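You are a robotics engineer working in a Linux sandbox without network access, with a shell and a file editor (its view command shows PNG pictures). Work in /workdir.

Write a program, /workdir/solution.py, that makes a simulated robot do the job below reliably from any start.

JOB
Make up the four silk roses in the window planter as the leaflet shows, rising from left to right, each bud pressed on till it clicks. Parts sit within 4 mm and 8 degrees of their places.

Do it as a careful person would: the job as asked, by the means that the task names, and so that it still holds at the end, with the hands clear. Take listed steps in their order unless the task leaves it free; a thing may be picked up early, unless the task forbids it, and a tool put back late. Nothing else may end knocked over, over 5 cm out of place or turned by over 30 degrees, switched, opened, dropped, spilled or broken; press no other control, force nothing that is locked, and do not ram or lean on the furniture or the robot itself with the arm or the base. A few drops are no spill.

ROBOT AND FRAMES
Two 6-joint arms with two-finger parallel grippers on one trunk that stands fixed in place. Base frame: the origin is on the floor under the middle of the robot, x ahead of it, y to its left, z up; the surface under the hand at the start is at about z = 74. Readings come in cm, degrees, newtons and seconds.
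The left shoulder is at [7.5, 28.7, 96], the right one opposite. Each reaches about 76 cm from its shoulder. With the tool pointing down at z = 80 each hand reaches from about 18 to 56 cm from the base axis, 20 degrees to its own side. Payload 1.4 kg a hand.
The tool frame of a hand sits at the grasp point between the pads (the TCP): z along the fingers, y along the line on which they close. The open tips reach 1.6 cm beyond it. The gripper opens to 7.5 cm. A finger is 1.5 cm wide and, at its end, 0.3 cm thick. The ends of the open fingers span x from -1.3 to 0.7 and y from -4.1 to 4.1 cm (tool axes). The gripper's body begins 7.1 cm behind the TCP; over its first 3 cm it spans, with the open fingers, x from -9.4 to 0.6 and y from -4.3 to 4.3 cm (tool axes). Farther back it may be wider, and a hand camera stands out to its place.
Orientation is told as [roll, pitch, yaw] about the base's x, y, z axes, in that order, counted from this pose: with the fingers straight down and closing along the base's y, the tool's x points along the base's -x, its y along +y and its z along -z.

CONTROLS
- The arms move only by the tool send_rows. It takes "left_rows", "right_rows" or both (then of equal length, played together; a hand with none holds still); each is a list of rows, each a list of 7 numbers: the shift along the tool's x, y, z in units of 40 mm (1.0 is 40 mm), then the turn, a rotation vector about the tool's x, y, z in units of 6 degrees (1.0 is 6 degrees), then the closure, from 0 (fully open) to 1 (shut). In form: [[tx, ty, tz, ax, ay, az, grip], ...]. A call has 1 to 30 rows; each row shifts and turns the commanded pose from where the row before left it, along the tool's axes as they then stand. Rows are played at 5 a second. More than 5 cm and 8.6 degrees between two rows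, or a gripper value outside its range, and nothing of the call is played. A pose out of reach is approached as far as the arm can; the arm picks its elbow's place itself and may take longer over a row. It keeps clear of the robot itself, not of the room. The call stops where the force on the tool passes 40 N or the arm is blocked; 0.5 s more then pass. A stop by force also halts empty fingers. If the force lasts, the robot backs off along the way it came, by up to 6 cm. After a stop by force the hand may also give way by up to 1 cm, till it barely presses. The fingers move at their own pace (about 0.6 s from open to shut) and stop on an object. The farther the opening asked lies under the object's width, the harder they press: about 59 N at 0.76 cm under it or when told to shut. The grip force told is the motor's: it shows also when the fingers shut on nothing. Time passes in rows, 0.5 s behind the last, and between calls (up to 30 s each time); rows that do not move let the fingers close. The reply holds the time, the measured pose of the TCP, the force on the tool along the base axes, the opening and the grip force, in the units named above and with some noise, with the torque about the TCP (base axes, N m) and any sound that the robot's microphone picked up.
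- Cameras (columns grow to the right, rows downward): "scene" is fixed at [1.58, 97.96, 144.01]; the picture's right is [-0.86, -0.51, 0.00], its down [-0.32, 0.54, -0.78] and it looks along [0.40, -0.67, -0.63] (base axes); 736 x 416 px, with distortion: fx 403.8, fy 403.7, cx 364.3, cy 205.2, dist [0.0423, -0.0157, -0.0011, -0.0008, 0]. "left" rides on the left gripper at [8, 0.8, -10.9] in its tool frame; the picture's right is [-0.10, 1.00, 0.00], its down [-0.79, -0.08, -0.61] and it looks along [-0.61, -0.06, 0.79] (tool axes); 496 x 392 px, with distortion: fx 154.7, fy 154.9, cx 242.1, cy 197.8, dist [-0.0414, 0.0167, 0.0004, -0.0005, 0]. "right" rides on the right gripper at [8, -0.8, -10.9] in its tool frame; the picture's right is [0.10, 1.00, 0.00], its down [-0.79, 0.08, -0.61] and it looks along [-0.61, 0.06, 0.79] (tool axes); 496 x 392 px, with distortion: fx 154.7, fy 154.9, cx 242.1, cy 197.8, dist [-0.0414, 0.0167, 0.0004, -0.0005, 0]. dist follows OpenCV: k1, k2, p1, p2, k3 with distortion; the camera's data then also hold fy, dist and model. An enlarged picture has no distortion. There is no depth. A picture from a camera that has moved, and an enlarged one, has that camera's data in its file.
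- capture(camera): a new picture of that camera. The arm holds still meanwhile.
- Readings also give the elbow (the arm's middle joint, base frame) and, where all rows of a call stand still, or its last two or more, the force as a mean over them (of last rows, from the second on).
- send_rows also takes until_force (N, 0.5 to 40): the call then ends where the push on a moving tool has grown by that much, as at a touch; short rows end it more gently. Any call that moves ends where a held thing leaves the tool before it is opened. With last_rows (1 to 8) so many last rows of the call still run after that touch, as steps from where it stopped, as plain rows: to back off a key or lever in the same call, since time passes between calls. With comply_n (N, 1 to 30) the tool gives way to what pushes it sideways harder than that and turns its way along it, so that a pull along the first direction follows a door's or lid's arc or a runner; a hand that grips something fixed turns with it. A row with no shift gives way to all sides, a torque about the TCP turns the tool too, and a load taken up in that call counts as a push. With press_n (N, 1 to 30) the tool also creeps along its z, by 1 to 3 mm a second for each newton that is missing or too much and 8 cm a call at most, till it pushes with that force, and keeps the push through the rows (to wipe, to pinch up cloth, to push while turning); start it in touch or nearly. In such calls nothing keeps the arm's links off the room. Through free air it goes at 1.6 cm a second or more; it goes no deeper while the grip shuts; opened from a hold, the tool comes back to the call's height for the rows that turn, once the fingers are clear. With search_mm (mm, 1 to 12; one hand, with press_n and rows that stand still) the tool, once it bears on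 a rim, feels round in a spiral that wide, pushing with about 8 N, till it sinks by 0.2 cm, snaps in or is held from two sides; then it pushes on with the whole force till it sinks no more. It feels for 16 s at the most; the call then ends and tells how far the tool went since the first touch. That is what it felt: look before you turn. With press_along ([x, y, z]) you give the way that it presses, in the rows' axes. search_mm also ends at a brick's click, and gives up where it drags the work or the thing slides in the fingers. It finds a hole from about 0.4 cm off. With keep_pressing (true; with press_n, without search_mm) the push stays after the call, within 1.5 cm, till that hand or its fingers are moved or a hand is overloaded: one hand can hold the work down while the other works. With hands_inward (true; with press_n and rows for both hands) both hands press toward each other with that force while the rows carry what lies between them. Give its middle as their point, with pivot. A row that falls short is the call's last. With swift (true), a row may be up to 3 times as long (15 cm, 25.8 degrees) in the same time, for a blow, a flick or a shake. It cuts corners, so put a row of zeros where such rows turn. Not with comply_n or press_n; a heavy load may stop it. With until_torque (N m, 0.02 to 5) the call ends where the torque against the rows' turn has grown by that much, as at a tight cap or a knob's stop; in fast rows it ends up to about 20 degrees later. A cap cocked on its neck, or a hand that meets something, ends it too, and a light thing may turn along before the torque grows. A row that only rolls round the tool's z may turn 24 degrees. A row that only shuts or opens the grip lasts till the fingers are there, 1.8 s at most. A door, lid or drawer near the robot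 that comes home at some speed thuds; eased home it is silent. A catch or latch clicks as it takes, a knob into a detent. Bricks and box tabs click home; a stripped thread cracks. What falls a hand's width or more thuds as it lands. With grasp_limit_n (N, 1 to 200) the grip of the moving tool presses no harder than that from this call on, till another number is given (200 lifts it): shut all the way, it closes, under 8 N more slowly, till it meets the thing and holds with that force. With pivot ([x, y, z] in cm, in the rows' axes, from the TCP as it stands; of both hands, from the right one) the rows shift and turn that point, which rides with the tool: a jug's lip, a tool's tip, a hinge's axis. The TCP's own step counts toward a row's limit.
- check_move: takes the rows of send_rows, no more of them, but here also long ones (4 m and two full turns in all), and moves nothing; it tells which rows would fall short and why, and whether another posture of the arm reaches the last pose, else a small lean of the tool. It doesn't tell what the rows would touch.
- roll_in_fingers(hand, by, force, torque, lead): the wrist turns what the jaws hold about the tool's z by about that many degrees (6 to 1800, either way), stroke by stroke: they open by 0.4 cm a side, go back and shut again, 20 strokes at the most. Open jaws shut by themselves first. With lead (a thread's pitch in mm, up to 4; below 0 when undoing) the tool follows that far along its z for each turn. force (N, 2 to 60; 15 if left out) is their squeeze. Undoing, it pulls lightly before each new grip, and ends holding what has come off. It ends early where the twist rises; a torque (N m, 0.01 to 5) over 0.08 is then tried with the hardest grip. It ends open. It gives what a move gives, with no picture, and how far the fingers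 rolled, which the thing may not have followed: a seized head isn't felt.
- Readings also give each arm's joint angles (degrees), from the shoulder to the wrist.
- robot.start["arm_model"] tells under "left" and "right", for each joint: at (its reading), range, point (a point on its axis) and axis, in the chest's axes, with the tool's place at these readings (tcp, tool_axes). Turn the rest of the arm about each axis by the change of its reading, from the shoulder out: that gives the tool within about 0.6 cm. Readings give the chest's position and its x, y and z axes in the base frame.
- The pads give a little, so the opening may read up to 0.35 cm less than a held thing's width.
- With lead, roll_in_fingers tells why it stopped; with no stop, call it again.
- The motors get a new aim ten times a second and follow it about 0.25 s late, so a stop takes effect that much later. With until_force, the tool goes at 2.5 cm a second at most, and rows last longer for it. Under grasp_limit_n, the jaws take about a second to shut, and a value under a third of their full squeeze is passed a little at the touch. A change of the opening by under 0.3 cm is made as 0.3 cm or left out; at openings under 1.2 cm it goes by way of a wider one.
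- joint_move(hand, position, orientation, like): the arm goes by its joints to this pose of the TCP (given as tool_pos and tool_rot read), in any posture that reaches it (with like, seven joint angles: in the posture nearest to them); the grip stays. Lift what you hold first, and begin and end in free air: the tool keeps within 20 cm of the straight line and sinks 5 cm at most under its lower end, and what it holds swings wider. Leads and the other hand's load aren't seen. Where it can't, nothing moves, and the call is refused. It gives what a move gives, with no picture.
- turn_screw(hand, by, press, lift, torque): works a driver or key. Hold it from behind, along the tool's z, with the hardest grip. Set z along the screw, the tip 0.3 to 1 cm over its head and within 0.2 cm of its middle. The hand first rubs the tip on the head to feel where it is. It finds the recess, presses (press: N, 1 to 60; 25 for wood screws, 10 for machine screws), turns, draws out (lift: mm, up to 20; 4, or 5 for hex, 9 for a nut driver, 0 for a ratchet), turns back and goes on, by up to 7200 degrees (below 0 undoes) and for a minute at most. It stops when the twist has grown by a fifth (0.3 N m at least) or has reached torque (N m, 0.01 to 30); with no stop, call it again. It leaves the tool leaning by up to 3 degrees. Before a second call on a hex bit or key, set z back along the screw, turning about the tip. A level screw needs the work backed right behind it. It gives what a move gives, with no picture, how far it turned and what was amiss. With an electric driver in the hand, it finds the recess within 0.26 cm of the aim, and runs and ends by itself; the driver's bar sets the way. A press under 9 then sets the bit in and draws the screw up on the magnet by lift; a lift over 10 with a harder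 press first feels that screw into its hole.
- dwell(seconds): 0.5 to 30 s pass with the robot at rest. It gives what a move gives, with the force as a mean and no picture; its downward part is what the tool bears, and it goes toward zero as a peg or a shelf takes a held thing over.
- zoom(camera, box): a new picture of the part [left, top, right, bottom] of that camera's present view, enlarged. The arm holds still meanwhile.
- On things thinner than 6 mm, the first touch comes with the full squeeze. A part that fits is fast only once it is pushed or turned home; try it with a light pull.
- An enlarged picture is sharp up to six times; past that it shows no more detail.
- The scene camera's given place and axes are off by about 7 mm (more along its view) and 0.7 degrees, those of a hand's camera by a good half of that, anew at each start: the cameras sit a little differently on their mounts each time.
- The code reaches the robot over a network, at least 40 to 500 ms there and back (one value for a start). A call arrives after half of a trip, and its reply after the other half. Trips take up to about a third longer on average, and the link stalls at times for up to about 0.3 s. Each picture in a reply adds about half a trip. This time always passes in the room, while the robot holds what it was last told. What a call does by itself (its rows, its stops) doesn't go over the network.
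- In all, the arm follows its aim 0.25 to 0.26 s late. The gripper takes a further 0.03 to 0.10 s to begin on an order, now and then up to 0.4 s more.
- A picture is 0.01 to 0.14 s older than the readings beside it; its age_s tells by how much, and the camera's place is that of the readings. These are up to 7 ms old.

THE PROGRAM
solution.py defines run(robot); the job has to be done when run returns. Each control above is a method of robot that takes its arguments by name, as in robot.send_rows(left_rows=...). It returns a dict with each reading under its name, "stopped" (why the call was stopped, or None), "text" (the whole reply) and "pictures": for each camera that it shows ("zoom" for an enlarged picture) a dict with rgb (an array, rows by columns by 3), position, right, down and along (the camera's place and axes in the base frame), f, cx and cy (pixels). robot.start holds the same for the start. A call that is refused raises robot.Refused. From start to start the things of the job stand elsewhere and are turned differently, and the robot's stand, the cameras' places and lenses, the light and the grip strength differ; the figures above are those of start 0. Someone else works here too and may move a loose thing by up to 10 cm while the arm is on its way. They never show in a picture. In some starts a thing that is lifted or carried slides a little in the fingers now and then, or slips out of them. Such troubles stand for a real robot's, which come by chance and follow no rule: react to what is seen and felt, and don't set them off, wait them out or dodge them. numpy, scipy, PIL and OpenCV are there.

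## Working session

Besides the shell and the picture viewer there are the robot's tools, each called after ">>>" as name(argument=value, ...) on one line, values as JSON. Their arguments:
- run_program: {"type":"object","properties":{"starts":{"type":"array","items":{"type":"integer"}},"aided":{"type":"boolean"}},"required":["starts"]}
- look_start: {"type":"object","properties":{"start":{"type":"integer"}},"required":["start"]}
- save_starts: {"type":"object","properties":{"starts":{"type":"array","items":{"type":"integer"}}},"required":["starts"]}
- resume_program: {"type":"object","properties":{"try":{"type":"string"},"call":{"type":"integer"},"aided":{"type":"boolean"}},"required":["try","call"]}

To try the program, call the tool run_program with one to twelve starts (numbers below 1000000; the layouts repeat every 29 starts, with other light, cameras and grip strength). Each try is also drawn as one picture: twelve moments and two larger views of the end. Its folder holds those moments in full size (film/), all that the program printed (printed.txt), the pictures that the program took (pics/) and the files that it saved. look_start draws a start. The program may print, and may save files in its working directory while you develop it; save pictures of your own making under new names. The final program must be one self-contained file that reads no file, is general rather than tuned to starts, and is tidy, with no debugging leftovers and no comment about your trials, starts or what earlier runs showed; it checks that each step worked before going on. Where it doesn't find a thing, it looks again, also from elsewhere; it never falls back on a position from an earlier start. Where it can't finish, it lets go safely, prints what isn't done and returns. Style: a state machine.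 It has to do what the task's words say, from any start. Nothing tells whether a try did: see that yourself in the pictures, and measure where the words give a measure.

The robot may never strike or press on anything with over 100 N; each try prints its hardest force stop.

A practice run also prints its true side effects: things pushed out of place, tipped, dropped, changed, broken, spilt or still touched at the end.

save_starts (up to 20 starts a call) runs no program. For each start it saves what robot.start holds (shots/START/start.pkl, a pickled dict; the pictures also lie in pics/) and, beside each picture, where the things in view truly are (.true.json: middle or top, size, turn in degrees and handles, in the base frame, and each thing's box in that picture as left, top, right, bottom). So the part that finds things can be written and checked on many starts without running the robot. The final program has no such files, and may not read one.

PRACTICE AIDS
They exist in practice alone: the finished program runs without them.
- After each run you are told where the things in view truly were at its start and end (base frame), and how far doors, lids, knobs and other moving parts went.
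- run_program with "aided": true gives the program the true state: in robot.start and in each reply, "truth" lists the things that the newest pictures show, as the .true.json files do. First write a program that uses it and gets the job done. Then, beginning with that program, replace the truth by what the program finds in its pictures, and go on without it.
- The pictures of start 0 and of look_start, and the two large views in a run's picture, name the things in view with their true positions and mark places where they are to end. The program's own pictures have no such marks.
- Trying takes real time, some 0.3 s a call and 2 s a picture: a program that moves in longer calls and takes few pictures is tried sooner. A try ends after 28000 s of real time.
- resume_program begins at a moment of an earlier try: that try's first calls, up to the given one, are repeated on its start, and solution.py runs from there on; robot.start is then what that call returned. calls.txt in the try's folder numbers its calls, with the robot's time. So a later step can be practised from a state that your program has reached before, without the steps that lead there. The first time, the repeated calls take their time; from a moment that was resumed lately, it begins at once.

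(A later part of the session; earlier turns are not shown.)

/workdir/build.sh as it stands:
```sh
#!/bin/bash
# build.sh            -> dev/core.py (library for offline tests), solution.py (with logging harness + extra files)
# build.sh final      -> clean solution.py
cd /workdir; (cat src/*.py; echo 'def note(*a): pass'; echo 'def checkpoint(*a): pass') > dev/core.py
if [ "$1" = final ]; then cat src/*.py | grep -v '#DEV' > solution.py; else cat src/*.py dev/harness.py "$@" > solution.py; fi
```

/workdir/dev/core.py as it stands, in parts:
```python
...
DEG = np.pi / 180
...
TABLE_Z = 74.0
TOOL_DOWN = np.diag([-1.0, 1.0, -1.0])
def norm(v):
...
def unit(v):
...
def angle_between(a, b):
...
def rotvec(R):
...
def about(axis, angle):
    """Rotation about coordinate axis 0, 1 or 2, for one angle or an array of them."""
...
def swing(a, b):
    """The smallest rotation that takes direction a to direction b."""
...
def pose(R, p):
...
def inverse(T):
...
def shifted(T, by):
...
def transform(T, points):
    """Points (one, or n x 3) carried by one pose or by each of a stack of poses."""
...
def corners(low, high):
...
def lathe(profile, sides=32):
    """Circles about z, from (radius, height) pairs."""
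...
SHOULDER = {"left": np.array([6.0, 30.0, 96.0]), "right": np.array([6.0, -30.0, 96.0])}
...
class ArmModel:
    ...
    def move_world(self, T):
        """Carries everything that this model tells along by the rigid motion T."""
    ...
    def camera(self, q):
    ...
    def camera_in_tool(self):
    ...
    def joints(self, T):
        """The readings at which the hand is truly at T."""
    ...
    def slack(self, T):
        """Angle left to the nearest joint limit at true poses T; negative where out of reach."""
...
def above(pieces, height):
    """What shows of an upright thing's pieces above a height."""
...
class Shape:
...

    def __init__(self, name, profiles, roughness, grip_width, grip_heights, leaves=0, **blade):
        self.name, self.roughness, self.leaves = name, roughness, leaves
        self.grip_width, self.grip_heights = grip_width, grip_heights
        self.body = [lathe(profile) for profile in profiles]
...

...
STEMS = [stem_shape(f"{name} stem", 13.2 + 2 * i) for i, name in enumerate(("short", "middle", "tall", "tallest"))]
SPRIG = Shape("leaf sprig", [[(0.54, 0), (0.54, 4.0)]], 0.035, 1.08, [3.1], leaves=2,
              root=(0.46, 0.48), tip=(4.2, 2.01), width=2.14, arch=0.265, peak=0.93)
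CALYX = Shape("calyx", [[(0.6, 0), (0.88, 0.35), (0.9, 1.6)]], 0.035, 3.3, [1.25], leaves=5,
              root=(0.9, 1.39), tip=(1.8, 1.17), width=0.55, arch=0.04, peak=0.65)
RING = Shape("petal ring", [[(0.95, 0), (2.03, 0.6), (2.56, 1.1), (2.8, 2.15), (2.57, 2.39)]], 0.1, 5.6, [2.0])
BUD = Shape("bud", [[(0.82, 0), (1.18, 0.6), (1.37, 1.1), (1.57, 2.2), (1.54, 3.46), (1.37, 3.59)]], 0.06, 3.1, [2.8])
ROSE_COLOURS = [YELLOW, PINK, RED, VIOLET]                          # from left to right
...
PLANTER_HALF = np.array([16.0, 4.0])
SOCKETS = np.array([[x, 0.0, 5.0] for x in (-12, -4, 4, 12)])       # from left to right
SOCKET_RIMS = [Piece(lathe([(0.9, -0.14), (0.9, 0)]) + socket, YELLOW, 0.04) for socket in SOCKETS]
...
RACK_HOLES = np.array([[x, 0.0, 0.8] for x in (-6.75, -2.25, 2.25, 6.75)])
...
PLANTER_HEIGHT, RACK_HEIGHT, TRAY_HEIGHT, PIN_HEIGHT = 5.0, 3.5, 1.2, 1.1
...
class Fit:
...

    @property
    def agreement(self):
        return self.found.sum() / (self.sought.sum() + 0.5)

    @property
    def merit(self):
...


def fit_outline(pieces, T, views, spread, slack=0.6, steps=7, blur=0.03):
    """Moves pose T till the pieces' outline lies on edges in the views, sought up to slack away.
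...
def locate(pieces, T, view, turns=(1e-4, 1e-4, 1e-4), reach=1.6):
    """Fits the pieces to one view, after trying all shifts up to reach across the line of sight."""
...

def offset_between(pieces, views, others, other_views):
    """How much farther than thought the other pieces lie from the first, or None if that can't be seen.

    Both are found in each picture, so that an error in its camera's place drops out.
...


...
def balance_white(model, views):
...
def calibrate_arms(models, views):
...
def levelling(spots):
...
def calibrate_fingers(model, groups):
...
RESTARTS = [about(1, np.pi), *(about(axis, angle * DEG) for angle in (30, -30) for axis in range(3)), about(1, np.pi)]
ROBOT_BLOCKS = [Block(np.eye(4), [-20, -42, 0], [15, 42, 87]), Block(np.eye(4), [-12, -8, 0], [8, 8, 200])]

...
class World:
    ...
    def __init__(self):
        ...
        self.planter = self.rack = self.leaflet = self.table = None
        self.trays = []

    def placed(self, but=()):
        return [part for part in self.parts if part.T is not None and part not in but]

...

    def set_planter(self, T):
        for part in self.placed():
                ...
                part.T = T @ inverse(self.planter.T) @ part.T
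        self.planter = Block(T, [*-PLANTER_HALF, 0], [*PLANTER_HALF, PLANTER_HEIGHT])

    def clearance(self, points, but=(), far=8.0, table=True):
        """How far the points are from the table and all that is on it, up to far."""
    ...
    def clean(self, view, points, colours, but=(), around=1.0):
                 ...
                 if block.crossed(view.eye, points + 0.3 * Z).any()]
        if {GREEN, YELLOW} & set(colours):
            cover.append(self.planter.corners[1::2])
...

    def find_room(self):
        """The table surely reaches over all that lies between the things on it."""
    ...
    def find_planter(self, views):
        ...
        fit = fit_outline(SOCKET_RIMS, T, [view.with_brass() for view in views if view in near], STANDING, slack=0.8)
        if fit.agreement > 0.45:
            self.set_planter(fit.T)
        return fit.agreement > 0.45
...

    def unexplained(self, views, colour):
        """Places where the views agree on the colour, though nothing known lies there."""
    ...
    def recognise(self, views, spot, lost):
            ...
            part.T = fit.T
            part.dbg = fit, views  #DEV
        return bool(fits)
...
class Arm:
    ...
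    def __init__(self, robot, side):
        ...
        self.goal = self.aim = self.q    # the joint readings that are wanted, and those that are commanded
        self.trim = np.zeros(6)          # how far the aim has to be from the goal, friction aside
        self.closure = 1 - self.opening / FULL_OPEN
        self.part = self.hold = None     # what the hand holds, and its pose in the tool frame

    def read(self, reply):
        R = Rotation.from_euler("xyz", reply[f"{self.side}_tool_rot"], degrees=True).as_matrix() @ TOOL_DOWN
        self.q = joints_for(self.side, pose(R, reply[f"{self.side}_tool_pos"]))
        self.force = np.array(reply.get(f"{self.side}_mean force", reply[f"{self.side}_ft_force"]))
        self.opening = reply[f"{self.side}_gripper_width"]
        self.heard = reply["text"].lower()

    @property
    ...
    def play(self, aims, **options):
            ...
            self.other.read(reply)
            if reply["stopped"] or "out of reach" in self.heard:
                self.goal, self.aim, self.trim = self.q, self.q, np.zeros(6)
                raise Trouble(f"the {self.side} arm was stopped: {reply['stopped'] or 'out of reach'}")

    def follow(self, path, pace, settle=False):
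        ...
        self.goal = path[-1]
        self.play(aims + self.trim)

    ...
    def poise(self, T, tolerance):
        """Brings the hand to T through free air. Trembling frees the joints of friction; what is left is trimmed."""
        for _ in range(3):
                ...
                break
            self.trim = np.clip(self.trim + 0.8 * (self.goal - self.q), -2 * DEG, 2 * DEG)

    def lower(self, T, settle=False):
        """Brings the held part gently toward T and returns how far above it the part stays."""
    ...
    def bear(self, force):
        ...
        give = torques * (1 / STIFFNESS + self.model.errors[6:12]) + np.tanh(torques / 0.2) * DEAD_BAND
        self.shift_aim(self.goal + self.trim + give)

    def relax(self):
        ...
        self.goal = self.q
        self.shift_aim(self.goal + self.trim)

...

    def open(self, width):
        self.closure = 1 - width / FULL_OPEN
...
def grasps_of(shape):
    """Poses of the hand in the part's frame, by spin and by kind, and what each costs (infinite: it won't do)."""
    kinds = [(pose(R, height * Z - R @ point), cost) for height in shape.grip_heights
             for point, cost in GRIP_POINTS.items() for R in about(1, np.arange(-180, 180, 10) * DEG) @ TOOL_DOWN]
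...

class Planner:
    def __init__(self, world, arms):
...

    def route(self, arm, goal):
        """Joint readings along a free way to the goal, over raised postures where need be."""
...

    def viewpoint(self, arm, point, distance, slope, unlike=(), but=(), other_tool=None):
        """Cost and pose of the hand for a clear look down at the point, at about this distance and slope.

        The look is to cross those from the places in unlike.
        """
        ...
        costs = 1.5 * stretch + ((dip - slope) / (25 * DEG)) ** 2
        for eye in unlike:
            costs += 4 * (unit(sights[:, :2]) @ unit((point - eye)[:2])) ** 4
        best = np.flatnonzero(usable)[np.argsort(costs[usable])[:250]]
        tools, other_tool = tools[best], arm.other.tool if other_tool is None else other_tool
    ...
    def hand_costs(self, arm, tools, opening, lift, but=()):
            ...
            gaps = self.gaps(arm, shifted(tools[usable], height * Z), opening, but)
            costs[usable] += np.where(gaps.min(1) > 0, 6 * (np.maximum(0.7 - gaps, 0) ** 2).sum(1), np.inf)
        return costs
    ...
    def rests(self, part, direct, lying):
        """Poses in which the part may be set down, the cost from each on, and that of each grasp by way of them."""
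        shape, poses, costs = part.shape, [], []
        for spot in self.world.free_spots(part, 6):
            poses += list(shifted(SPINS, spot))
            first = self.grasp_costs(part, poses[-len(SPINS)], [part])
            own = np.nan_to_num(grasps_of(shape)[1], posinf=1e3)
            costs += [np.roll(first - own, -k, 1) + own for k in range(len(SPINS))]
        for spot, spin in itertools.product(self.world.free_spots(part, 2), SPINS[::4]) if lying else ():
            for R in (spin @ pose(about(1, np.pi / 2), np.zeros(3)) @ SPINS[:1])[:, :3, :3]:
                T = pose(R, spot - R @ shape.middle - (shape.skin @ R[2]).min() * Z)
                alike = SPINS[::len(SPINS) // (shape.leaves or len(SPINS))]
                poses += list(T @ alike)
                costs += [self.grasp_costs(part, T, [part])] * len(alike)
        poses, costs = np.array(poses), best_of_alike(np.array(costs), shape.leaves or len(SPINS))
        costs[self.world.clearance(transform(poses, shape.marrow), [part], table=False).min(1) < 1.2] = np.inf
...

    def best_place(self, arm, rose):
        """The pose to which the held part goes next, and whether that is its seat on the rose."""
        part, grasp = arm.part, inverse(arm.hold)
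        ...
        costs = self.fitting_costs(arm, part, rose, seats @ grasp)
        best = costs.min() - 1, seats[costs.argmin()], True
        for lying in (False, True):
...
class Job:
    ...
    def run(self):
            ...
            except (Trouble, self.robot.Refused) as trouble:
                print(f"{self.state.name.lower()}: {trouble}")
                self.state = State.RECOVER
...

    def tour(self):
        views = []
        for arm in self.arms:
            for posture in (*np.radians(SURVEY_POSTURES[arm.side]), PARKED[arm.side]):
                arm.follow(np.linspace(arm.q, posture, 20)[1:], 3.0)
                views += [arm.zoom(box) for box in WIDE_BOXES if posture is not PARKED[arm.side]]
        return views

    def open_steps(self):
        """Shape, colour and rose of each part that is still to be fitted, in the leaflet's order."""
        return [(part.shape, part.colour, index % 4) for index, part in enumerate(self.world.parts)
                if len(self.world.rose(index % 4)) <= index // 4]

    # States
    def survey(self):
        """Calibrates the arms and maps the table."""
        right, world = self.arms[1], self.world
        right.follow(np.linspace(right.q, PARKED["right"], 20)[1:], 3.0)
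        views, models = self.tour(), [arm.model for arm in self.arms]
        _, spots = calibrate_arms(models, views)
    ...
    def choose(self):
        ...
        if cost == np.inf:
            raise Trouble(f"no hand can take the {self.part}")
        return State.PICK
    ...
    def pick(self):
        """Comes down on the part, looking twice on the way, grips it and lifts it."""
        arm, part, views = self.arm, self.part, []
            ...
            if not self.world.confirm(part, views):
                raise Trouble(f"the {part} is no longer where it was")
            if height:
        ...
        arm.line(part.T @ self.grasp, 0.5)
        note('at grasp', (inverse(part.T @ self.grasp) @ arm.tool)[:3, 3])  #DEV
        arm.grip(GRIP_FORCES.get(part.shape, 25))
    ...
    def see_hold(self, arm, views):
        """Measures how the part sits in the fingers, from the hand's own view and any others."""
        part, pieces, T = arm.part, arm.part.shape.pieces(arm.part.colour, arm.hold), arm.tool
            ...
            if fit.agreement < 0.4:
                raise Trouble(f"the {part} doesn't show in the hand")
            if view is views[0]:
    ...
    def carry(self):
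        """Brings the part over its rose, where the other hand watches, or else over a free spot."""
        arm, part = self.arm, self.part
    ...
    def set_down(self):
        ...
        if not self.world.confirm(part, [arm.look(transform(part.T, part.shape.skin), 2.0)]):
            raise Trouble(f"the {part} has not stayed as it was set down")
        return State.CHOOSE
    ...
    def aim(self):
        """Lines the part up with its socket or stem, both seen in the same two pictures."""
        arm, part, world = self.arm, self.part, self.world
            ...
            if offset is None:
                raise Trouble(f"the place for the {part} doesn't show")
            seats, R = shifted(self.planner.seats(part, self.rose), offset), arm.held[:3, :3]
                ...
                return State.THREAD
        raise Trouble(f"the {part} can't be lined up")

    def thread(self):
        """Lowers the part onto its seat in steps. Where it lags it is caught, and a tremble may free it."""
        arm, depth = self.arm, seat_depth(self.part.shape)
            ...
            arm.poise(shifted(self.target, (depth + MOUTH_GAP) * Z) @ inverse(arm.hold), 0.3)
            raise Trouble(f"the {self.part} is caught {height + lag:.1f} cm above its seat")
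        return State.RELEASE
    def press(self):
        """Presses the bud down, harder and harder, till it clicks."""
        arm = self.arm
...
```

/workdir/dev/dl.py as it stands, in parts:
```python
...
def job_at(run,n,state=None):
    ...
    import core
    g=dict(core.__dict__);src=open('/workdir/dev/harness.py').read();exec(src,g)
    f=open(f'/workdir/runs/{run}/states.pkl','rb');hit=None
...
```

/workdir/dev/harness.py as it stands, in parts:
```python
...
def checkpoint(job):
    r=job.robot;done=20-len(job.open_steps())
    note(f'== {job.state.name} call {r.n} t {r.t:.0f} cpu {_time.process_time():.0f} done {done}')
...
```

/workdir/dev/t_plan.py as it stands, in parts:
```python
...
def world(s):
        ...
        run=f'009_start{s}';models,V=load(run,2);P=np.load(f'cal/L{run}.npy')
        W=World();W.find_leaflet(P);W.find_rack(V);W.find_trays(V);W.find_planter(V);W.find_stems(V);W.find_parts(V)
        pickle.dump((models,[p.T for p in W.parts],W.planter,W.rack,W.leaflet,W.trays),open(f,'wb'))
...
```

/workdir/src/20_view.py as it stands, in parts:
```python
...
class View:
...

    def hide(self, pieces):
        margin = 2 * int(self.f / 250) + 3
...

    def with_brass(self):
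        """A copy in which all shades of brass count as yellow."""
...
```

```bash
cd /workdir && cp -r src /tmp/src_012 && python - <<'E'
import re
def sub(f,a,b,n=1):
    s=open(f).read();assert s.count(a)>=1,(f,a);open(f,'w').write(s.replace(a,b) if n==0 else s.replace(a,b,n))
open('/workdir/dev/ed.py','w').write('''def sub(f,a,b,n=1):
    f='/workdir/src/'+[x for x in __import__('os').listdir('/workdir/src') if x.startswith(str(f))][0]
    s=open(f).read();assert s.count(a)>=1,(f,a);assert n==0 or s.count(a)==1,('many',a);open(f,'w').write(s.replace(a,b))
def between(f,a,b,new):
    f='/workdir/src/'+[x for x in __import__('os').listdir('/workdir/src') if x.startswith(str(f))][0]
    s=open(f).read();i=s.index(a);j=s.index(b,i);open(f,'w').write(s[:i]+new+s[j:])
''')
import sys;sys.path.insert(0,'dev');from ed import *
# view
between(20,'    def hide(self, pieces):','    def with_brass','''    def hide(self, pieces, spare=()):
        margin = 2 * int(self.f / 250) + 3
        covered = cv2.dilate(self.silhouette(pieces), np.ones((margin, margin))) > 0
        if spare:
            covered &= cv2.dilate(np.isin(self.labels, spare).astype(np.uint8), np.ones((15, 15))) == 0
        self.labels = np.where(covered, HIDDEN, self.labels)

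    def without(self, pieces, spare=()):
        """A copy in which nothing counts that lies before or behind the convex pieces, but the spared colours."""
        view = copy.copy(self)
        view.hide(pieces, spare)
        return view

''')
# shapes
sub(25,'''    def __init__(self, name, profiles, roughness, grip_width, grip_heights, leaves=0, **blade):
        self.name, self.roughness, self.leaves = name, roughness, leaves
''','''    def __init__(self, name, profiles, roughness, grip_width, grip_heights, lying=(90, 0), leaves=0, **blade):
        self.name, self.roughness, self.leaves = name, roughness, leaves
        self.lying = about(1, lying[0] * DEG) @ about(2, lying[1] * DEG)      # its attitude when laid on its side
''')
sub(25,'0.035, 1.08, [3.1], leaves=2','0.035, 1.08, [3.1, 2.4], lying=(103, 0), leaves=2')
sub(25,'0.035, 3.3, [1.25], leaves=5','0.035, 3.3, [1.25], lying=(90, 18), leaves=5')
between(25,'def offset_between(','\n    """How much','''def measure(pieces, T, views, spread):
    """The pose of the pieces, as placed in the first view and turned in all; None if a view doesn't show them."""
    middle = np.concatenate([piece.points for piece in pieces]).mean(0)
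    views = [copy.copy(view) for view in views]
    for view in views:
        fit = locate(pieces, T, view, spread[:3])
        note(' see', fit, transform(fit.T - T, middle))  #DEV
        if fit.agreement < 0.4:
            return None
        if view is views[0]:
            T = shifted(T, transform(fit.T - T, middle))
        else:
            view.eye = view.eye - transform(fit.T - T, middle)
    fit = fit_outline(pieces, T, views, spread, slack=0.5)
    note(' measure', fit)  #DEV
    return fit.T


def offset_between(pieces, views, others, other_views):''')
# world
sub(50,'''        self.trays = []

''','''        self.planter_sure, self.trays = False, []

''')
sub(50,'''[*PLANTER_HALF, PLANTER_HEIGHT])
''','''[*PLANTER_HALF, PLANTER_HEIGHT])
        self.planter_sure = True
''')
between(50,'        if {GREEN, YELLOW} & set(colours):','    def find_room','''        behind = [(GREEN, self.planter.corners[1::2])]
        behind += [(YELLOW, transform(self.planter.T, rim.points)) for rim in SOCKET_RIMS]
        for part in self.placed(but):
            line = part.middle - view.eye
            if angle_between(line, sight) < part.shape.extent / norm(line) + (size + around) / norm(sight):
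                pieces = [transform(part.T, piece.points) for piece in part.pieces()]
                cover += pieces if norm(line) < norm(sight) else []
                behind += [(part.colour, piece) for piece in pieces]
        view = view.without(cover)
        for colour in set(colours):
            view.hide([piece for own, piece in behind if own == colour], spare=list(set(colours) - {colour}))
        return view

''')
between(50,'''        if fit.agreement > 0.45:
            self.set_planter''','    def unexplained','''        note('planter', fit, fit.T[:3, 3])  #DEV
        if fit.agreement > 0.45:
            self.set_planter(fit.T)

    def confirm_planter(self, view):
        """Puts the planter's place in doubt if the view shows that its sockets aren't there."""
        view = self.clean(view, transform(self.planter.T, SOCKETS), []).with_brass()
        fit = locate(SOCKET_RIMS, self.planter.T, view, reach=0.8)
        note('planter there', fit)  #DEV
        if fit.sought[0] > 6 and fit.agreement < 0.2:
            self.planter_sure = False
        return self.planter_sure

    def find_stems(self, views, lost):
        """Finds which of the lost stems stands in which hole of the rack."""
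        fits = []
        holes = transform(self.rack.T, RACK_HOLES)
        for k, hole in enumerate(holes):
            if all(norm(part.T[:3, 3] - hole) > 1.5 for part in self.placed()):
                line = hole + np.outer([4, 12, 19], Z)
                others = [lathe([(0.6, 0), (0.7, STEMS[-1].height)]) + other for other in np.delete(holes, k, 0)]
                near = [self.clean(view, line, [GREEN]).without(others) for view in best_views(views, line[1], 6)]
                fits.append([fit_outline(above(stem.pieces(), RACK_HEIGHT), pose(np.eye(3), hole), near, LEANING)
                             for stem in lost])
        order = max(itertools.permutations(fits, len(lost)), default=[],
                    key=lambda rows: sum(row[k].merit for k, row in enumerate(rows)))
        for k, row in enumerate(order):
            if row[k].agreement > 0.35:
                lost[k].T = row[k].T

    def find_parts(self, views, parts):
        """Looks in the views for these lost parts."""
        if stems := [part for part in parts if part.shape in STEMS]:
            self.find_stems(views, stems)
        for colour in (GREEN, *ROSE_COLOURS):
            lost = [part for part in parts if part.T is None and part.colour == colour]
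            for spot in self.unexplained(views, colour) if lost else ():
                while lost and self.recognise(views, spot, lost):
                    lost = [part for part in lost if part.T is None]

''')
sub(50,"            part.dbg = fit, views  #DEV","            note('found', part, part.middle, angle_between(part.T[:3, 2], Z) / DEG, fit)  #DEV")
sub(50,'[15, 42, 87]','[16.5, 43, 88]')
# arm
sub(60,'''        self.trim = np.zeros(6)          # how far the aim has to be from the goal, friction aside
''','')
sub(60,'''        self.part = self.hold = None     # what the hand holds, and its pose in the tool frame
''','''        self.part = self.hold = None     # what the hand holds, and its pose in the tool frame
        self.clicked = False
''')
sub(60,'''        self.force = np.array(reply.get(f"{self.side}_mean force", reply[f"{self.side}_ft_force"]))
''','''        self.force = np.array(reply.get(f"{self.side}_mean force", reply[f"{self.side}_ft_force"]))  #DEV
''')
sub(60,'''        self.heard = reply["text"].lower()
''','')
sub(60,'''            if reply["stopped"] or "out of reach" in self.heard:
                self.goal, self.aim, self.trim = self.q, self.q, np.zeros(6)
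''','''            self.clicked |= any(sound in str(reply.get("heard")) for sound in ("click", "snap"))
            if reply["stopped"] or "out of reach" in reply["text"]:
                self.goal = self.aim = self.q
''')
sub(60,'self.play(aims + self.trim)','self.play(aims)')
sub(60,'''Trembling frees the joints of friction; what is left is trimmed."""''','''Trembling frees the joints, and so shows where the aim truly is."""''')
sub(60,'self.trim = np.clip(self.trim + 0.8 * (self.goal - self.q), -2 * DEG, 2 * DEG)','self.goal = self.aim = self.aim + np.clip(0.9 * (self.q - self.aim), -3 * DEG, 3 * DEG)')
sub(60,'self.shift_aim(self.goal + self.trim + give)','self.shift_aim(self.goal + give)')
sub(60,'self.shift_aim(self.goal + self.trim)','self.shift_aim(self.goal)')
E
cd dev; python - <<'E'
from dl import *
for name,kw,r in records('012_start8'):
    if 'snap' in r['text']: print({k:v for k,v in r.items() if not k.startswith(('left','right','text','chest'))})
from t_plan import world
for s in range(12):
    W,_=world(s);print(s,[(str(p),int(angle_between(p.T[:3,2],Z)/DEG)) for p in W.parts[12:] if angle_between(p.T[:3,2],Z)>.1])
E
grep -h "^gripped" ../runs/012*/log.txt | cut -c9-13 | sort | tr '\n' ' '
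```

```text
{'stopped': None, 'time': 671.8, 'heard': 'snap', 'pictures': {}}
{'stopped': None, 'time': 743.7, 'heard': 'snap', 'pictures': {}}
0 [('yellow bud', 147)]
1 [('pink bud', 80), ('red bud', 89)]
2 []
3 []
4 []
5 []
6 [('red bud', 88)]
7 [('violet bud', 88)]
8 [('pink bud', 83), ('red bud', 91)]
9 [('red bud', 87), ('violet bud', 85)]
10 [('pink bud', 92)]
11 [('red bud', 88)]
0.00  0.32  0.33  0.34  0.34  0.34  0.34  0.96  0.97  0.99  0.99  1.00  1.00  2.98  2.98  3.04  3.04  3.11  3.13  3.15  5.26  5.29  5.43  5.44  
```

```bash
cd /workdir && python - <<'E'
import sys;sys.path.insert(0,'dev');from ed import *
between(70,'    kinds = [(pose(R, height','class Planner','''    kinds = [(pose(R, height * Z - R @ point), cost + 0.7 * rank) for rank, height in enumerate(shape.grip_heights)
             for point, cost in GRIP_POINTS.items() for R in about(1, np.arange(-180, 180, 10) * DEG) @ TOOL_DOWN]
    spins, costs = SPINS, np.tile([cost for _, cost in kinds], (len(SPINS), 1))
    if shape is CALYX:                   # the pads take it by the sepals' tips, which may lie off its middle
        tips = 1.8 * about(2, np.arange(5) * 72 * DEG)[:, :, 1] @ SPINS[:, :3, :3]
        x, y = tips[..., 0], tips[..., 1]
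        touched = (y > y.max(1, keepdims=True) - 0.05) | (y < y.min(1, keepdims=True) + 0.05)
        spins = SPINS @ pose(np.eye(3), np.outer(np.mean(x, 1, where=touched), X))
    grasps = spins[:, None] @ np.array([grasp for grasp, _ in kinds])
    jutting = shape.skin[norm(shape.skin[:, :2]) > shape.grip_width / 2 + 0.17]
    if len(jutting):
        beads = hand_beads(shape.grip_width)
        gaps = cKDTree(jutting).query(transform(grasps, beads[:, :3]), distance_upper_bound=4)[0] - beads[:, 3]
        costs += np.where(gaps.min(-1) > 0.1, 30 * np.maximum(0.45 - gaps.min(-1), 0), np.inf)
    return grasps, costs


''')
sub(70,'''    def route(self, arm, goal):''','''    def in_the_way(self, arm, tool):
        """Whether the other arm stands near the direct way to this pose of the hand."""
        centres, radii = body_beads(arm.model, arm.model.tool(np.linspace(arm.q, arm.model.joints(tool), 9)[2:]), FULL_OPEN)
        others, _ = body_beads(arm.other.model, arm.other.tool, FULL_OPEN)
        return (cKDTree(others).query(centres)[0] - radii).min() < 11

    def route(self, arm, goal):''')
sub(70,'unlike=(), but=(), other_tool=None):','across=(), tried=(), but=(), other_tool=None):')
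sub(70,'The look is to cross those from the places in unlike.','The look is to cross those from the places in across, and to differ from those from the places in tried.')
sub(70,'''        for eye in unlike:
            costs += 4 * (unit(sights[:, :2]) @ unit((point - eye)[:2])) ** 4
''','''        for eye in across:
            costs += 4 * (unit(sights[:, :2]) @ unit((point - eye)[:2])) ** 4
        for eye in tried:
            costs += 2.5 * np.exp(-(angle_between(sights, point - eye) / (25 * DEG)) ** 2)
''')
sub(70,'np.where(gaps.min(1) > 0, 6 * (np.maximum(0.7 - gaps, 0) ** 2).sum(1), np.inf)','np.where(gaps.min(1) > -0.2, 10 * (np.maximum(0.7 - gaps, 0) ** 3).sum(1), np.inf)')
between(70,'        shape, poses, costs = part.shape, [], []','        poses, costs = np.array(poses)','''        shape, poses, costs = part.shape, [], []
        for spot in self.world.free_spots(part, 6) if shape not in STEMS else ():
            poses += list(shifted(SPINS, spot))
            first = self.grasp_costs(part, poses[-len(SPINS)], [part])
            own = np.nan_to_num(grasps_of(shape)[1], posinf=1e3)
            costs += [np.roll(first - own, -k, 1) + own for k in range(len(SPINS))]
        for spot in self.world.free_spots(part, 4) if lying or shape in STEMS else ():
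            for R in SPINS[::3, :3, :3] @ shape.lying:
                T = pose(R, spot - R @ shape.middle * [1, 1, 0] - (shape.skin @ R[2]).min() * Z)
                alike = SPINS[::len(SPINS) // (shape.leaves or len(SPINS))]
                poses += list(T @ alike)
                costs += [self.grasp_costs(part, T, [part])] * len(alike)
''')
sub(70,'''    def best_place(self, arm, rose):
        """The pose to which the held part goes next, and whether that is its seat on the rose."""''','''    def best_place(self, arm, rose, aside):
        """The pose to which the held part goes next, and whether that is its seat on the rose (never with aside)."""''')
sub(70,'best = costs.min() - 1, seats[costs.argmin()], True','best = np.inf if aside else costs.min() - 1, seats[costs.argmin()], True')
E
cat > src/80_job.py <<'E'
# ---------------------------------------------------------------------------------------------
# The job, as a state machine
# ---------------------------------------------------------------------------------------------

# Postures (degrees) that show the whole table and move every joint widely.
SURVEY_POSTURES = {
    "left": [(40, 15, 80, 65, 20, 35), (55, 25, 70, 65, 15, 80), (60, 10, 85, 75, 0, 0), (35, 30, 60, 80, 5, -35),
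             (45, 20, 80, 50, -15, -40), (70, -10, 120, 65, 35, -70), (20, -20, 130, 20, -20, -65),
             (-15, 25, 90, 30, 40, -75), (-45, 20, 80, 70, -35, -85), (-30, -5, 95, 80, -20, -40),
             (-55, 15, 90, 75, -40, 85), (0, -20, 120, 55, 25, 80), (-20, 5, 120, 35, 0, -20),
             (30, 0, 125, 45, 10, 55)],
    "right": [(-70, -15, 125, 80, -40, 80), (-25, 10, 85, 70, 0, 0), (-45, -15, 115, 60, -25, -80),
              (-15, 0, 95, 75, -30, -25), (30, -15, 125, 20, -25, -80), (30, 30, 60, 65, -40, -90),
              (40, 35, 65, 75, 35, -70), (60, -20, 125, 75, 25, -60), (55, 5, 95, 70, 40, 85),
              (45, 5, 110, 15, 30, 75), (35, 30, 65, 75, -5, 75), (20, 40, 85, 35, 0, 0), (0, 15, 115, 35, -10, -30)]}
PARKED = {"left": np.r_[60 * DEG, TUCKED], "right": np.r_[-40 * DEG, TUCKED]}
HOLD_SPREAD = [0.06, 0.1, 0.06, 0.15, 0.15, 0.15]
GRIP_FORCES = {CALYX: 12, RING: 12, BUD: 50}
PATIENCE = 8                             # setbacks over one part, after which the job is given up


class State(Enum):
    SURVEY = auto()
    CHOOSE = auto()
    SEARCH = auto()
    PICK = auto()
    CARRY = auto()
    SET_DOWN = auto()
    AIM = auto()
    THREAD = auto()
    PRESS = auto()
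    RELEASE = auto()
    CHECK = auto()
    RECOVER = auto()
    FINISH = auto()
    DONE = auto()


class Job:
    """Each state is the method of that name, which returns the next state. A Trouble leads to RECOVER."""

    def __init__(self, robot):
        self.robot, self.arms = robot, [Arm(robot, side) for side in SHOULDER]
        self.arms[0].other, self.arms[1].other = self.arms[::-1]
        self.world = World()
        self.planner = Planner(self.world, self.arms)
        self.state, self.failed = State.SURVEY, None
        self.arm, self.rose = self.arms[0], 0
        self.part = self.grasp = self.target = None
        self.trail = None                # where the part in work was last known to be
        self.poor_views = []             # places from which the other hand has watched in vain
        self.setbacks = np.zeros(4, int)                            # for each rose, since it last got a part

    def run(self):
        while self.state is not State.DONE:
            checkpoint(self)  #DEV
            try:
                self.state = getattr(self, self.state.name.lower())()
            except (Trouble, self.robot.Refused) as trouble:
                print(f"{self.state.name.lower()}: {trouble}")
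                self.setbacks[self.rose] += 1
                self.failed = self.failed if self.state is State.RECOVER else self.state
                self.state = State.RECOVER if self.setbacks[self.rose] < PATIENCE + 5 else State.DONE
        undone = [str(part) for part in self.world.parts if part.rose is None]
        print(f"Not fitted: {', '.join(undone)}." if undone else "All four roses are made up.")

    def open_steps(self):
        """Rose and pattern of each part that is still to be fitted in the leaflet's present step."""
        counts = [len(self.world.rose(rose)) for rose in range(4)]
        return [(rose, part) for rose, part in enumerate(self.world.parts[4 * min(counts):][:4])
                if counts[rose] == min(counts)]

    def lost(self):
        return [part for part in self.world.parts if part.T is None and part is not self.arm.part]

    # Moves and looks

    def travel(self, arm, q):
        if abs(q - arm.q).max() > DEG:
            arm.follow(self.planner.route(arm, q), 2.5 if arm.part else 3.0)

    def park(self, arm):
        self.travel(arm, PARKED[arm.side])

    def approach(self, arm, tool):
        """Travels to a pose of the hand, once the other arm has made way."""
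        if self.planner.in_the_way(arm, tool):
            self.park(arm.other)
        self.travel(arm, arm.model.joints(tool))

    def go_to_see(self, arms, point, distance, slope, **options):
        """Brings one of the arms to where it sees the point well, and returns that arm."""
        cost, tool, arm = min(((*self.planner.viewpoint(arm, point, distance, slope, **options), arm) for arm in arms),
                              key=lambda choice: choice[0])
        if cost == np.inf:
            raise Trouble("there is no place to look from")
        arm.closure = 0
        self.travel(arm, arm.model.joints(tool))
        return arm

    def watch_rose(self, tool):
        """Lets the other hand watch the rose from the side while the working hand is at this pose."""
        arm = self.arm
        self.go_to_see([arm.other], self.world.mouth(self.rose)[:3, 3] + Z, 20, 28 * DEG, tried=self.poor_views,
                       across=[(tool @ arm.model.camera_in_tool())[:3, 3]], but=[self.part, *self.world.rose(self.rose)],
                       other_tool=np.array([tool, arm.tool]))

    def look_around(self, spot, radius):
        """Views of the table around the spot, from four sides."""
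        spot, views = np.r_[spot[:2], TABLE_Z + 3], []
        for _ in range(4):
            arm = self.go_to_see([arm for arm in self.arms if not arm.part], spot, 14 + 0.7 * radius, 50 * DEG,
                                 tried=[view.eye for view in views])
            views.append(arm.look(spot + lathe([(radius, -3), (radius, 3)]), 0))
        return views

    def tour(self, mapped):
        """Views of the whole table; after a setback, from other places than before."""
        views, turn = [], np.eye(6)[0] * 7 * DEG * np.sin(2 * self.setbacks[self.rose])
        for arm in self.arms:
            for mover, q in [(arm.other, PARKED[arm.other.side])] + [
                    (arm, q + turn) for q in np.radians(SURVEY_POSTURES[arm.side])]:
                if not mapped:
                    mover.follow(np.linspace(mover.q, q, 20)[1:], 3.0)
                elif self.planner.gaps(mover, mover.model.tool(q), FULL_OPEN).min() > 2:
                    mover.closure = 0
                    self.travel(mover, q)
                else:
                    continue
                views += [arm.zoom(box) for box in WIDE_BOXES if mover is arm]
        return views

    def find_lost(self, views):
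        """Looks for the lost parts in the views, and again from nearby wherever their colours show."""
        self.world.find_parts(views, self.lost())
        for colour in {part.colour for part in self.lost()}:
            for spot in self.world.unexplained(views, colour)[:2]:
                if any(part.colour == colour for part in self.lost()):
                    note('closer', colour, spot)  #DEV
                    self.world.find_parts(views + self.look_around(spot, 8), self.lost())

    def see_hold(self, views):
        """Measures how the part sits in the fingers, from the hand's own view and any others."""
        arm, part = self.arm, self.part
        views = [self.world.clean(view, transform(arm.held, part.shape.marrow), [part.colour]) for view in views]
        T = measure(part.shape.pieces(part.colour, arm.hold), arm.tool, views, HOLD_SPREAD)
        if T is None:
            raise Trouble(f"the {part} doesn't show in the hand")
        note('hold', rotvec((inverse(arm.tool) @ T)[:3, :3]) / DEG, 'at', transform(inverse(arm.tool) @ T @ arm.hold, part.shape.grip_heights[0] * Z), arm.opening)  #DEV
        arm.hold = inverse(arm.tool) @ T @ arm.hold

    def see_planter(self, arm):
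        return self.world.confirm_planter(arm.look(transform(self.world.planter.T, SOCKETS), 3))

    def let_go(self, lift):
        arm, tool = self.arm, self.arm.tool
        self.part.T, arm.part = arm.held, None
        self.trail = self.part.middle
        arm.relax()
        arm.open(open_width(self.part.shape))
        arm.line(shifted(tool, lift * Z))

    # States

    def survey(self):
        """Calibrates the arms and maps the table."""
        world, models, views = self.world, [arm.model for arm in self.arms], self.tour(mapped=False)
        agreeing, spots = calibrate_arms(models, views)
        note('agreeing', agreeing)  #DEV
        if agreeing < 200:
            raise Trouble("the pictures have too little in common")
        level = levelling(spots)
        for model in models:
            own = [view for view in views if view.model is model]
            model.move_world(level)
            balance_white(model, own)
            own[0].refresh()
            calibrate_fingers(model, [own[::2], own[1::2]])
        for view in views:
            view.refresh()
        world.find_leaflet(transform(level, spots))
        world.find_rack(views)
        world.find_planter(views)
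        if not (world.leaflet and world.rack and world.planter):
            raise Trouble("the leaflet, the rack or the planter doesn't show")
        world.find_trays(views)
        self.find_lost(views)
        world.find_room()
        return State.CHOOSE

    def choose(self):
        """Chooses the next part, the hand that takes it, and the grasp. A troublesome part waits for its fellows."""
        steps = [step for step in self.open_steps() if self.setbacks[step[0]] < PATIENCE]
        if not steps:
            return State.FINISH
        self.rose, pattern = min(steps, key=lambda step: self.setbacks[step[0]] // 4)
        parts = [part for part in self.world.placed()
                 if (part.shape, part.colour, part.rose) == (pattern.shape, pattern.colour, None)]
        parts = ([part for part in parts if self.world.perch(part) == self.rose]
                 or [part for part in parts if self.world.perch(part) is None])
        if not parts:
            raise Trouble(f"no {pattern} is to be seen")
        cost, self.part, self.arm, self.grasp = self.planner.best_grasp(parts, self.rose)
        note('choose', self.part, self.part.middle, 'tilt', angle_between(self.part.T[:3, 2], Z) / DEG, self.arm.side, cost)  #DEV
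        if cost == np.inf:
            self.trail, self.part.T = self.part.middle, None
            raise Trouble(f"no hand can take the {self.part}")
        return State.PICK

    def search(self):
        """Looks for the planter if it has been moved, and for lost parts: where they were, then everywhere."""
        world = self.world
        if not world.planter_sure:
            world.find_planter(self.look_around(world.planter.T[:3, 3], 24))
            if not world.planter_sure:
                raise Trouble("the planter doesn't show")
        if self.arm.part:
            return State.CARRY
        if self.lost() and self.trail is not None:
            self.find_lost(self.look_around(self.trail, 15))
        if self.lost():
            self.find_lost(self.tour(mapped=True))
        return State.CHOOSE

    def pick(self):
        """Comes down on the part, looking twice on the way, grips it and lifts it."""
        arm, part, shape, views = self.arm, self.part, self.part.shape, []
        lift = HOVER if self.world.perch(part) is None else seat_depth(shape) + MOUTH_GAP
        self.trail, self.poor_views = part.middle, []
        arm.closure = 1 - open_width(shape) / FULL_OPEN
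        self.approach(arm, shifted(part.T @ self.grasp, HOVER * Z))
        if not self.see_planter(arm):
            raise Trouble("the planter is no longer where it was")
        for height in (HOVER / 2 + 0.5, 0):
            views.append(arm.look(transform(part.T, shape.skin), 1.5))
            if not self.world.confirm(part, views):
                raise Trouble(f"the {part} is no longer where it was")
            if height:
                arm.poise(shifted(part.T @ self.grasp, height * Z), 0.15)
        arm.line(part.T @ self.grasp, 0.5)
        note('at grasp', (inverse(part.T @ self.grasp) @ arm.tool)[:3, 3])  #DEV
        if norm((part.T @ self.grasp - arm.tool)[:3, 3]) > 0.6:
            raise Trouble(f"the hand doesn't get down to the {part}")
        arm.grip(GRIP_FORCES.get(shape, 25))
        note('gripped', arm.opening, (inverse(part.T @ self.grasp) @ arm.tool)[:3, 3])  #DEV
        if not arm.spans(shape):
            raise Trouble(f"the fingers have missed the {part}")
        arm.part, arm.hold, part.T = part, inverse(arm.tool) @ part.T, None
        arm.line(shifted(arm.tool, lift * Z))
        self.see_hold([arm.look(transform(arm.held, shape.skin), 1.5)])
        return State.CARRY

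    def carry(self):
        """Brings the part over its rose, where the other hand watches, or else over a free spot."""
        arm, part, setbacks = self.arm, self.part, self.setbacks[self.rose]
        aside = len(self.poor_views) > 2 or setbacks >= PATIENCE
        self.target, final = self.planner.best_place(arm, self.rose, aside)
        note('carry', final, self.target[:3, 3], self.target[:3, 2], arm.model.joints(self.target @ inverse(arm.hold)) / DEG)  #DEV
        if not final:
            self.approach(arm, shifted(self.target, HOVER * Z) @ inverse(arm.hold))
            return State.SET_DOWN
        hover = shifted(self.target, (seat_depth(part.shape) + MOUTH_GAP) * Z) @ inverse(arm.hold)
        rise = next((rise for rise in (6, 4, 2) if arm.model.slack(shifted(hover, rise * Z)) > 4 * DEG), 0.5)
        self.approach(arm, shifted(hover, rise * Z))
        if not self.see_planter(arm):
            raise Trouble("the planter is no longer where it was")
        self.watch_rose(hover)
        arm.poise(hover, 0.3)
        return State.AIM

    def set_down(self):
        """Sets the part down on the table, by touch, and checks where it stands."""
        arm, part = self.arm, self.part
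        arm.poise(shifted(self.target, 2 * Z) @ inverse(arm.hold), 0.3)
        for height in (0.0, -0.4, -0.7, -1.0, -1.4, -1.8, -2.2):
            lag = arm.lower(shifted(self.target, height * Z))
            note('down', height, lag, arm.force)  #DEV
            if lag > 0.45:
                break
        self.let_go(HOVER)
        if not self.world.confirm(part, [arm.look(transform(part.T, part.shape.skin), 2.0)]):
            raise Trouble(f"the {part} has not stayed as it was set down")
        self.setbacks[self.rose] += 1
        return State.CHOOSE

    def aim(self):
        """Lines the part up with its socket or stem, both seen in the same two pictures."""
        arm, part, world = self.arm, self.part, self.world
        for _ in range(4):
            points = np.vstack([transform(arm.held, part.shape.skin), world.mouth(self.rose)[:3, 3] - 3 * Z])
            views = [hand.look(points, 1.5) for hand in (arm, arm.other)]
            self.see_hold(views)
            offset = world.rose_offset(self.rose, part, arm.held, views)
            if offset is None:
                raise Trouble(f"the place for the {part} doesn't show")
            seats, R = shifted(self.planner.seats(part, self.rose), offset), arm.held[:3, :3]
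            self.target = seats[(seats[:, :3, 0] @ R[:, 0]).argmax()]
            if part.shape is not SPRIG:
                self.target[:3, :3] = swing(R[:, 2], Z) @ R
            hover = shifted(self.target, (seat_depth(part.shape) + MOUTH_GAP) * Z)
            shift, turn = norm((hover - arm.held)[:3, 3]), norm(rotvec(hover[:3, :3].T @ R))
            note('aim off', (hover - arm.held)[:3, 3], turn / DEG)  #DEV
            arm.poise(hover @ inverse(arm.hold), 0.09)
            if shift < 0.8 and turn < 5 * DEG:
                return State.THREAD
        raise Trouble(f"the {part} can't be lined up")

    def thread(self):
        """Lowers the part onto its seat in steps. Where it lags it is caught, and a tremble may free it."""
        arm, depth = self.arm, seat_depth(self.part.shape)
        arm.clicked = False
        for height in [*(h for h in depth - np.array([0.7, 1.3, 2.2, 4.2, 6.2]) if h > 0.2), -0.3]:
            goal = shifted(self.target, height * Z)
            lag = arm.lower(goal)
            note('thread', height - depth, (arm.held - goal)[:3, 3], arm.force)  #DEV
            if min(lag, height + lag) > 0.45:
                lag = arm.lower(goal, settle=True)
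                note(' tremble', (arm.held - goal)[:3, 3], arm.force)  #DEV
            if lag > 1.0:
                break
        if height + lag > 0.45:
            raise Trouble(f"the {self.part} is caught {height + lag:.1f} cm above its seat")
        return State.PRESS if self.part.shape is BUD else State.RELEASE

    def press(self):
        """Presses the bud down, harder and harder, till it clicks."""
        arm = self.arm
        arm.goal = arm.q
        for force in range(6, 31, 3):
            if not arm.clicked:
                arm.bear(-force * Z)
                note('press', force, (arm.held - self.target)[:3, 3], arm.force, arm.opening)  #DEV
        arm.bear(0 * Z)
        if not arm.clicked:
            raise Trouble(f"the {self.part} doesn't click")
        return State.RELEASE

    def release(self):
        self.let_go(seat_depth(self.part.shape) + MOUTH_GAP)
        self.poor_views = []
        return State.CHECK

    def check(self):
        """Checks that the part sits where it should; if it doesn't, it counts as loose and is taken anew."""
        arm, part, world = self.arm, self.part, self.world
        part.T = seat = pose(self.target[:3, :3], self.planner.seats(part, self.rose)[0, :3, 3])
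        if self.poor_views:
            self.watch_rose(arm.tool)
        points = np.vstack([transform(seat, part.shape.skin), seat[:3, 3] - 3 * Z])
        views = [hand.look(points, 1.5) for hand in (arm, arm.other)]
        offset = world.rose_offset(self.rose, part, seat, views)
        T = measure(above(part.pieces(), TABLE_Z + PLANTER_HEIGHT - seat[2, 3]), seat,
                    [world.clean(view, points[:-1], [part.colour], [part, *world.rose(self.rose)]) for view in views],
                    [0.05, 0.05, 0.15, 0.15, 0.15, 0.15])
        note('sits', offset, None if T is None else rotvec(T[:3, :3] @ seat[:3, :3].T) / DEG)  #DEV
        if not (part.shape is BUD and arm.clicked):
            if offset is None or T is None:
                raise Trouble(f"the {part} doesn't show on its seat")
            turn = norm(rotvec(T[:3, :3] @ seat[:3, :3].T) * [1, 1, part.shape is SPRIG])
            if part.shape is BUD or norm(offset) > 0.6 or turn > 7 * DEG:
                part.T = T
                self.setbacks[self.rose] += 1
                return State.CHOOSE
        part.rose, self.setbacks[self.rose] = self.rose, 0
        return State.CHOOSE

    def recover(self):
        """Takes stock after a setback, lifts the hand clear, and goes on from what is known."""
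        arm, part, world = self.arm, self.part, self.world
        given_up = self.setbacks[self.rose] >= PATIENCE
        if self.failed is State.SURVEY:
            return State.DONE if self.setbacks[self.rose] > 2 else State.SURVEY
        on_rose = self.failed in (State.THREAD, State.PRESS, State.RELEASE, State.CHECK)
        self.poor_views.append(arm.other.model.camera(arm.other.q)[:3, 3])
        if arm.part and arm.opening < 0.15:
            self.trail, arm.part = arm.held[:3, 3], None
        if arm.part and on_rose and arm.clicked:
            return State.RELEASE
        if part and not arm.part:
            arm.open(max(open_width(part.shape), arm.opening))
        if self.failed is State.PICK:
            arm.rise(self.trail[2] + part.shape.height / 2 + HOVER - arm.tool[2, 3])
        elif on_rose or self.failed is State.SET_DOWN:
            arm.rise((self.target - arm.held)[2, 3] + max(seat_depth(part.shape) + MOUTH_GAP, 3))
        if on_rose and not arm.part:
            if len(self.poor_views) < 4:
                return State.CHECK
            part.T = None
        planter_there = world.planter_sure and all(self.see_planter(hand) for hand in self.arms)
        if not given_up and (not planter_there or self.lost()):
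            return State.SEARCH
        return State.CARRY if arm.part else State.CHOOSE

    def finish(self):
        for arm in (self.arm.other, self.arm):
            self.park(arm)
        return State.DONE


def run(robot):
    Job(robot).run()
E
python - <<'E'
import sys;sys.path.insert(0,'/workdir/dev');from ed import *
sub(60,'''    def lower(self, T''','''    def rise(self, height):
        """Goes straight up by so much, or as far as it reaches."""
        tools = shifted(self.tool, np.outer(np.arange(0.5, height + 0.5, 0.5), Z))
        if len(tools) and (reached := self.model.slack(tools) > 2 * DEG).any():
            self.relax()
            self.line(tools[reached][-1])

    def lower(self, T''')
sub(60,'''    def open(self, width):''','''    def spans(self, shape):
        """Whether the fingers are as far apart as they are on such a part."""
        return max(shape.grip_width - 0.7, 0.15) < self.opening < shape.grip_width + 0.45

    def open(self, width):''')
s=open('/workdir/dev/harness.py').read().replace('20-len(job.open_steps())','sum(p.rose is not None for p in job.world.parts)');open('/workdir/dev/harness.py','w').write(s)
s=open('/workdir/dev/t_plan.py').read().replace('W.find_stems(V);W.find_parts(V)','W.find_parts(V,W.parts)');open('/workdir/dev/t_plan.py','w').write(s)
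E
./build.sh; cd dev; (python t_plan.py 0 1 2 3 4 5 & python t_plan.py 6 7 8 9 10 11; wait)
```

```text
0 13s L0 L1 L0 L1 | L0 L0 L1 L32**(h10 d0) | L3 L3 L2 R4 | L1 L0 L1 R1 | R16**(h0 d0) L3 L3 L3 |
1 14s L0 L1 L0 L1 | L0 L0 L0 L47**(h24 d0) | L3 L2 L2 L5 | L1 L1 L1 R1 | L3 R8 L9* L3 |
2 8s L0 L1 L0 L1 | L0 L0 L0 L10 | L2 L2 L2 L23(h16 d0) | L1 L1 R1 R1 | L3 L3 R8* L3 |
3 8s L0 L0 L0 L0 | L0 L0 L0 L0 | L3 R4 L10* L12* | L0 R2 R5* L0 | L3 L3 L3 L4 |
4 5s L0 L0 L0 L0 | L0 L0 L0 L0 | L1 L2 L3 L3 | L1 L1 R5* L0 | L3 L3 L3 L3 |
5 5s L0 L0 L0 L0 | L0 L1 L1 L0 | L3 L2 L3 L3 | L2 R1 R1 R0 | L3 L3 L3 L3 |
6 5s L0 L0 L0 L0 | L0 L1 L1 L0 | L3 L3 L3 L3 | R5* L1 L3 R1 | L3 L3 L10 L3 |
7 6s L0 L0 L0 L0 | L0 L0 L0 L1 | L3 L22(h0 d0) L3 L2 | L0 L0 R2 L1 | L3 L3 L3 R10 |
8 6s L0 L0 L0 L0 | L0 L0 L0 L1 | L3 L2 L3 L6 | L0 L0 L1 R1 | L3 R6 R6 L3 |
9 12s L0 L0 L0 L0 | L1 L0 L0 L0 | L2 L3 L3 L11 | L0 L0 R2 L3 | L4 L3 L11** R10** |
10 11s L0 L0 L0 L1 | L0 L0 L1 L1 | L2 L2 L2 R3 | L6 L0 R1 R1 | L3 R10** L3 R4 |
11 12s L0 L0 L0 L0 | L0 L0 L33**(h7 d0) L1 | L3 L27(h23 d0) L2 R10 | R1 R1 R0 R0 | L3 R3 R8 L4 |
```

```bash
cd /workdir && python - <<'E'
import sys;sys.path.insert(0,'dev');from ed import *
sub(50,'''    def set_planter(self, T):''','''    def perch(self, part):
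        """The rose on which a loose part hangs, if any."""
        return next((index for index in range(4) if norm((part.T - self.mouth(index))[:2, 3]) < 1
                     and part.T[2, 2] > 0.9), None)

    def set_planter(self, T):''')
sub(50,'''    def placed(self, but=()):''','''    @property
    def mapped(self):
        return bool(self.planter and self.rack and self.leaflet)

    def placed(self, but=()):''')
sub(50,"if fit.sought[0] > 6 and fit.agreement < 0.2:","if fit.sought[0] > 6 and fit.agreement < 0.2 and view.f > 7 * norm(self.planter.T[:3, 3] - view.eye):")
sub(80,'''        if abs(q - arm.q).max() > DEG:
            arm.follow(self.planner.route(arm, q), 2.5 if arm.part else 3.0)''','''        if abs(q - arm.q).max() > DEG:
            path = self.planner.route(arm, q) if self.world.mapped else np.linspace(arm.q, q, 20)[1:]
            arm.follow(path, 2.5 if arm.part else 3.0)''')
between(80,'    def tour(self, mapped):','    def find_lost','''    def tour(self):
        """Views of the whole table; after a setback, from other places than before."""
        views, turn = [], np.eye(6)[0] * 7 * np.sin(2 * self.setbacks[self.rose])
        for arm in self.arms:
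            self.park(arm.other)
            arm.closure = 0
            for q in np.radians(SURVEY_POSTURES[arm.side] + turn):
                if not self.world.mapped or self.planner.gaps(arm, arm.model.tool(q), FULL_OPEN).min() > 2:
                    self.travel(arm, q)
                    views += [arm.zoom(box) for box in WIDE_BOXES]
        return views

''')
sub(80,'self.tour(mapped=False)','self.tour()');sub(80,'self.tour(mapped=True)','self.tour()')
sub(80,'if not (world.leaflet and world.rack and world.planter):','if not world.mapped:')
sub(80,'''        arm.clicked = False
''','')
sub(80,'self.trail, self.poor_views = part.middle, []','self.trail, self.poor_views, arm.clicked = part.middle, [], False')
sub(80,'part.rose, self.setbacks[self.rose] = self.rose, 0','part.rose, self.setbacks[self.rose], self.trail = self.rose, 0, None')
sub(80,'''        on_rose = self.failed in (State.THREAD, State.PRESS, State.RELEASE, State.CHECK)
''','''        on_rose = self.failed in FITTING and norm((arm.held - world.mouth(self.rose))[:2, 3]) < 2.5
''')
sub(80,'''class Job:''','''FITTING = {State.CARRY, State.AIM, State.THREAD, State.PRESS, State.RELEASE, State.CHECK}


class Job:''')
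E
cat > /tmp/x.py <<'E'
_C={'n':0}
def _choose(self):
    self.setbacks[:]=0;n=_C['n'];_C['n']+=1
    if n>=18 or self.robot.t>800: return State.FINISH
    G,own=grasps_of(CALYX);cfgA=n%2==0;GRIP_FORCES[CALYX]=[7,12,20][n//2%3];opts=[]
    for p in self.world.placed():
        if p.shape is CALYX and p.T[2,2]>.99:
            c=self.planner.grasp_costs(p,p.T);t=p.T@G
            c=c+((np.arctan2(-t[...,2,0],-t[...,2,2])-30*DEG)/(20*DEG))**2
            c[:,(np.arange(30)%3==0)!=cfgA]=np.inf
            opts.append((c.min()+3*(p.T[2,3]>74.6),p,np.unravel_index(c.argmin(),c.shape)))
    if not opts: return State.FINISH
    c,self.part,(a,s,k)=min(opts,key=lambda o:o[0]);self.arm=self.arms[a];self.grasp=G[s,k];self.target=self.part.T.copy()
    note('TRY','A' if cfgA else 'D',GRIP_FORCES[CALYX],'pt',k//36,'ang',k%36*10-180,c,self.part.middle)
    return State.PICK
def _carry(self):
    self.target=self.target@pose(about(2,0.),np.zeros(3));return State.SET_DOWN
Job.choose=_choose;Job.carry=_carry
E
./build.sh /tmp/x.py; python -c "import solution"; cd dev; python - <<'E'
from dl import *
for s in (0,5,9):
    m,V=load(f'009_start{s}',False);print(calibrate_arms(list(m.values()),V)[0])
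E
```

```text
2807
2662
2533
```

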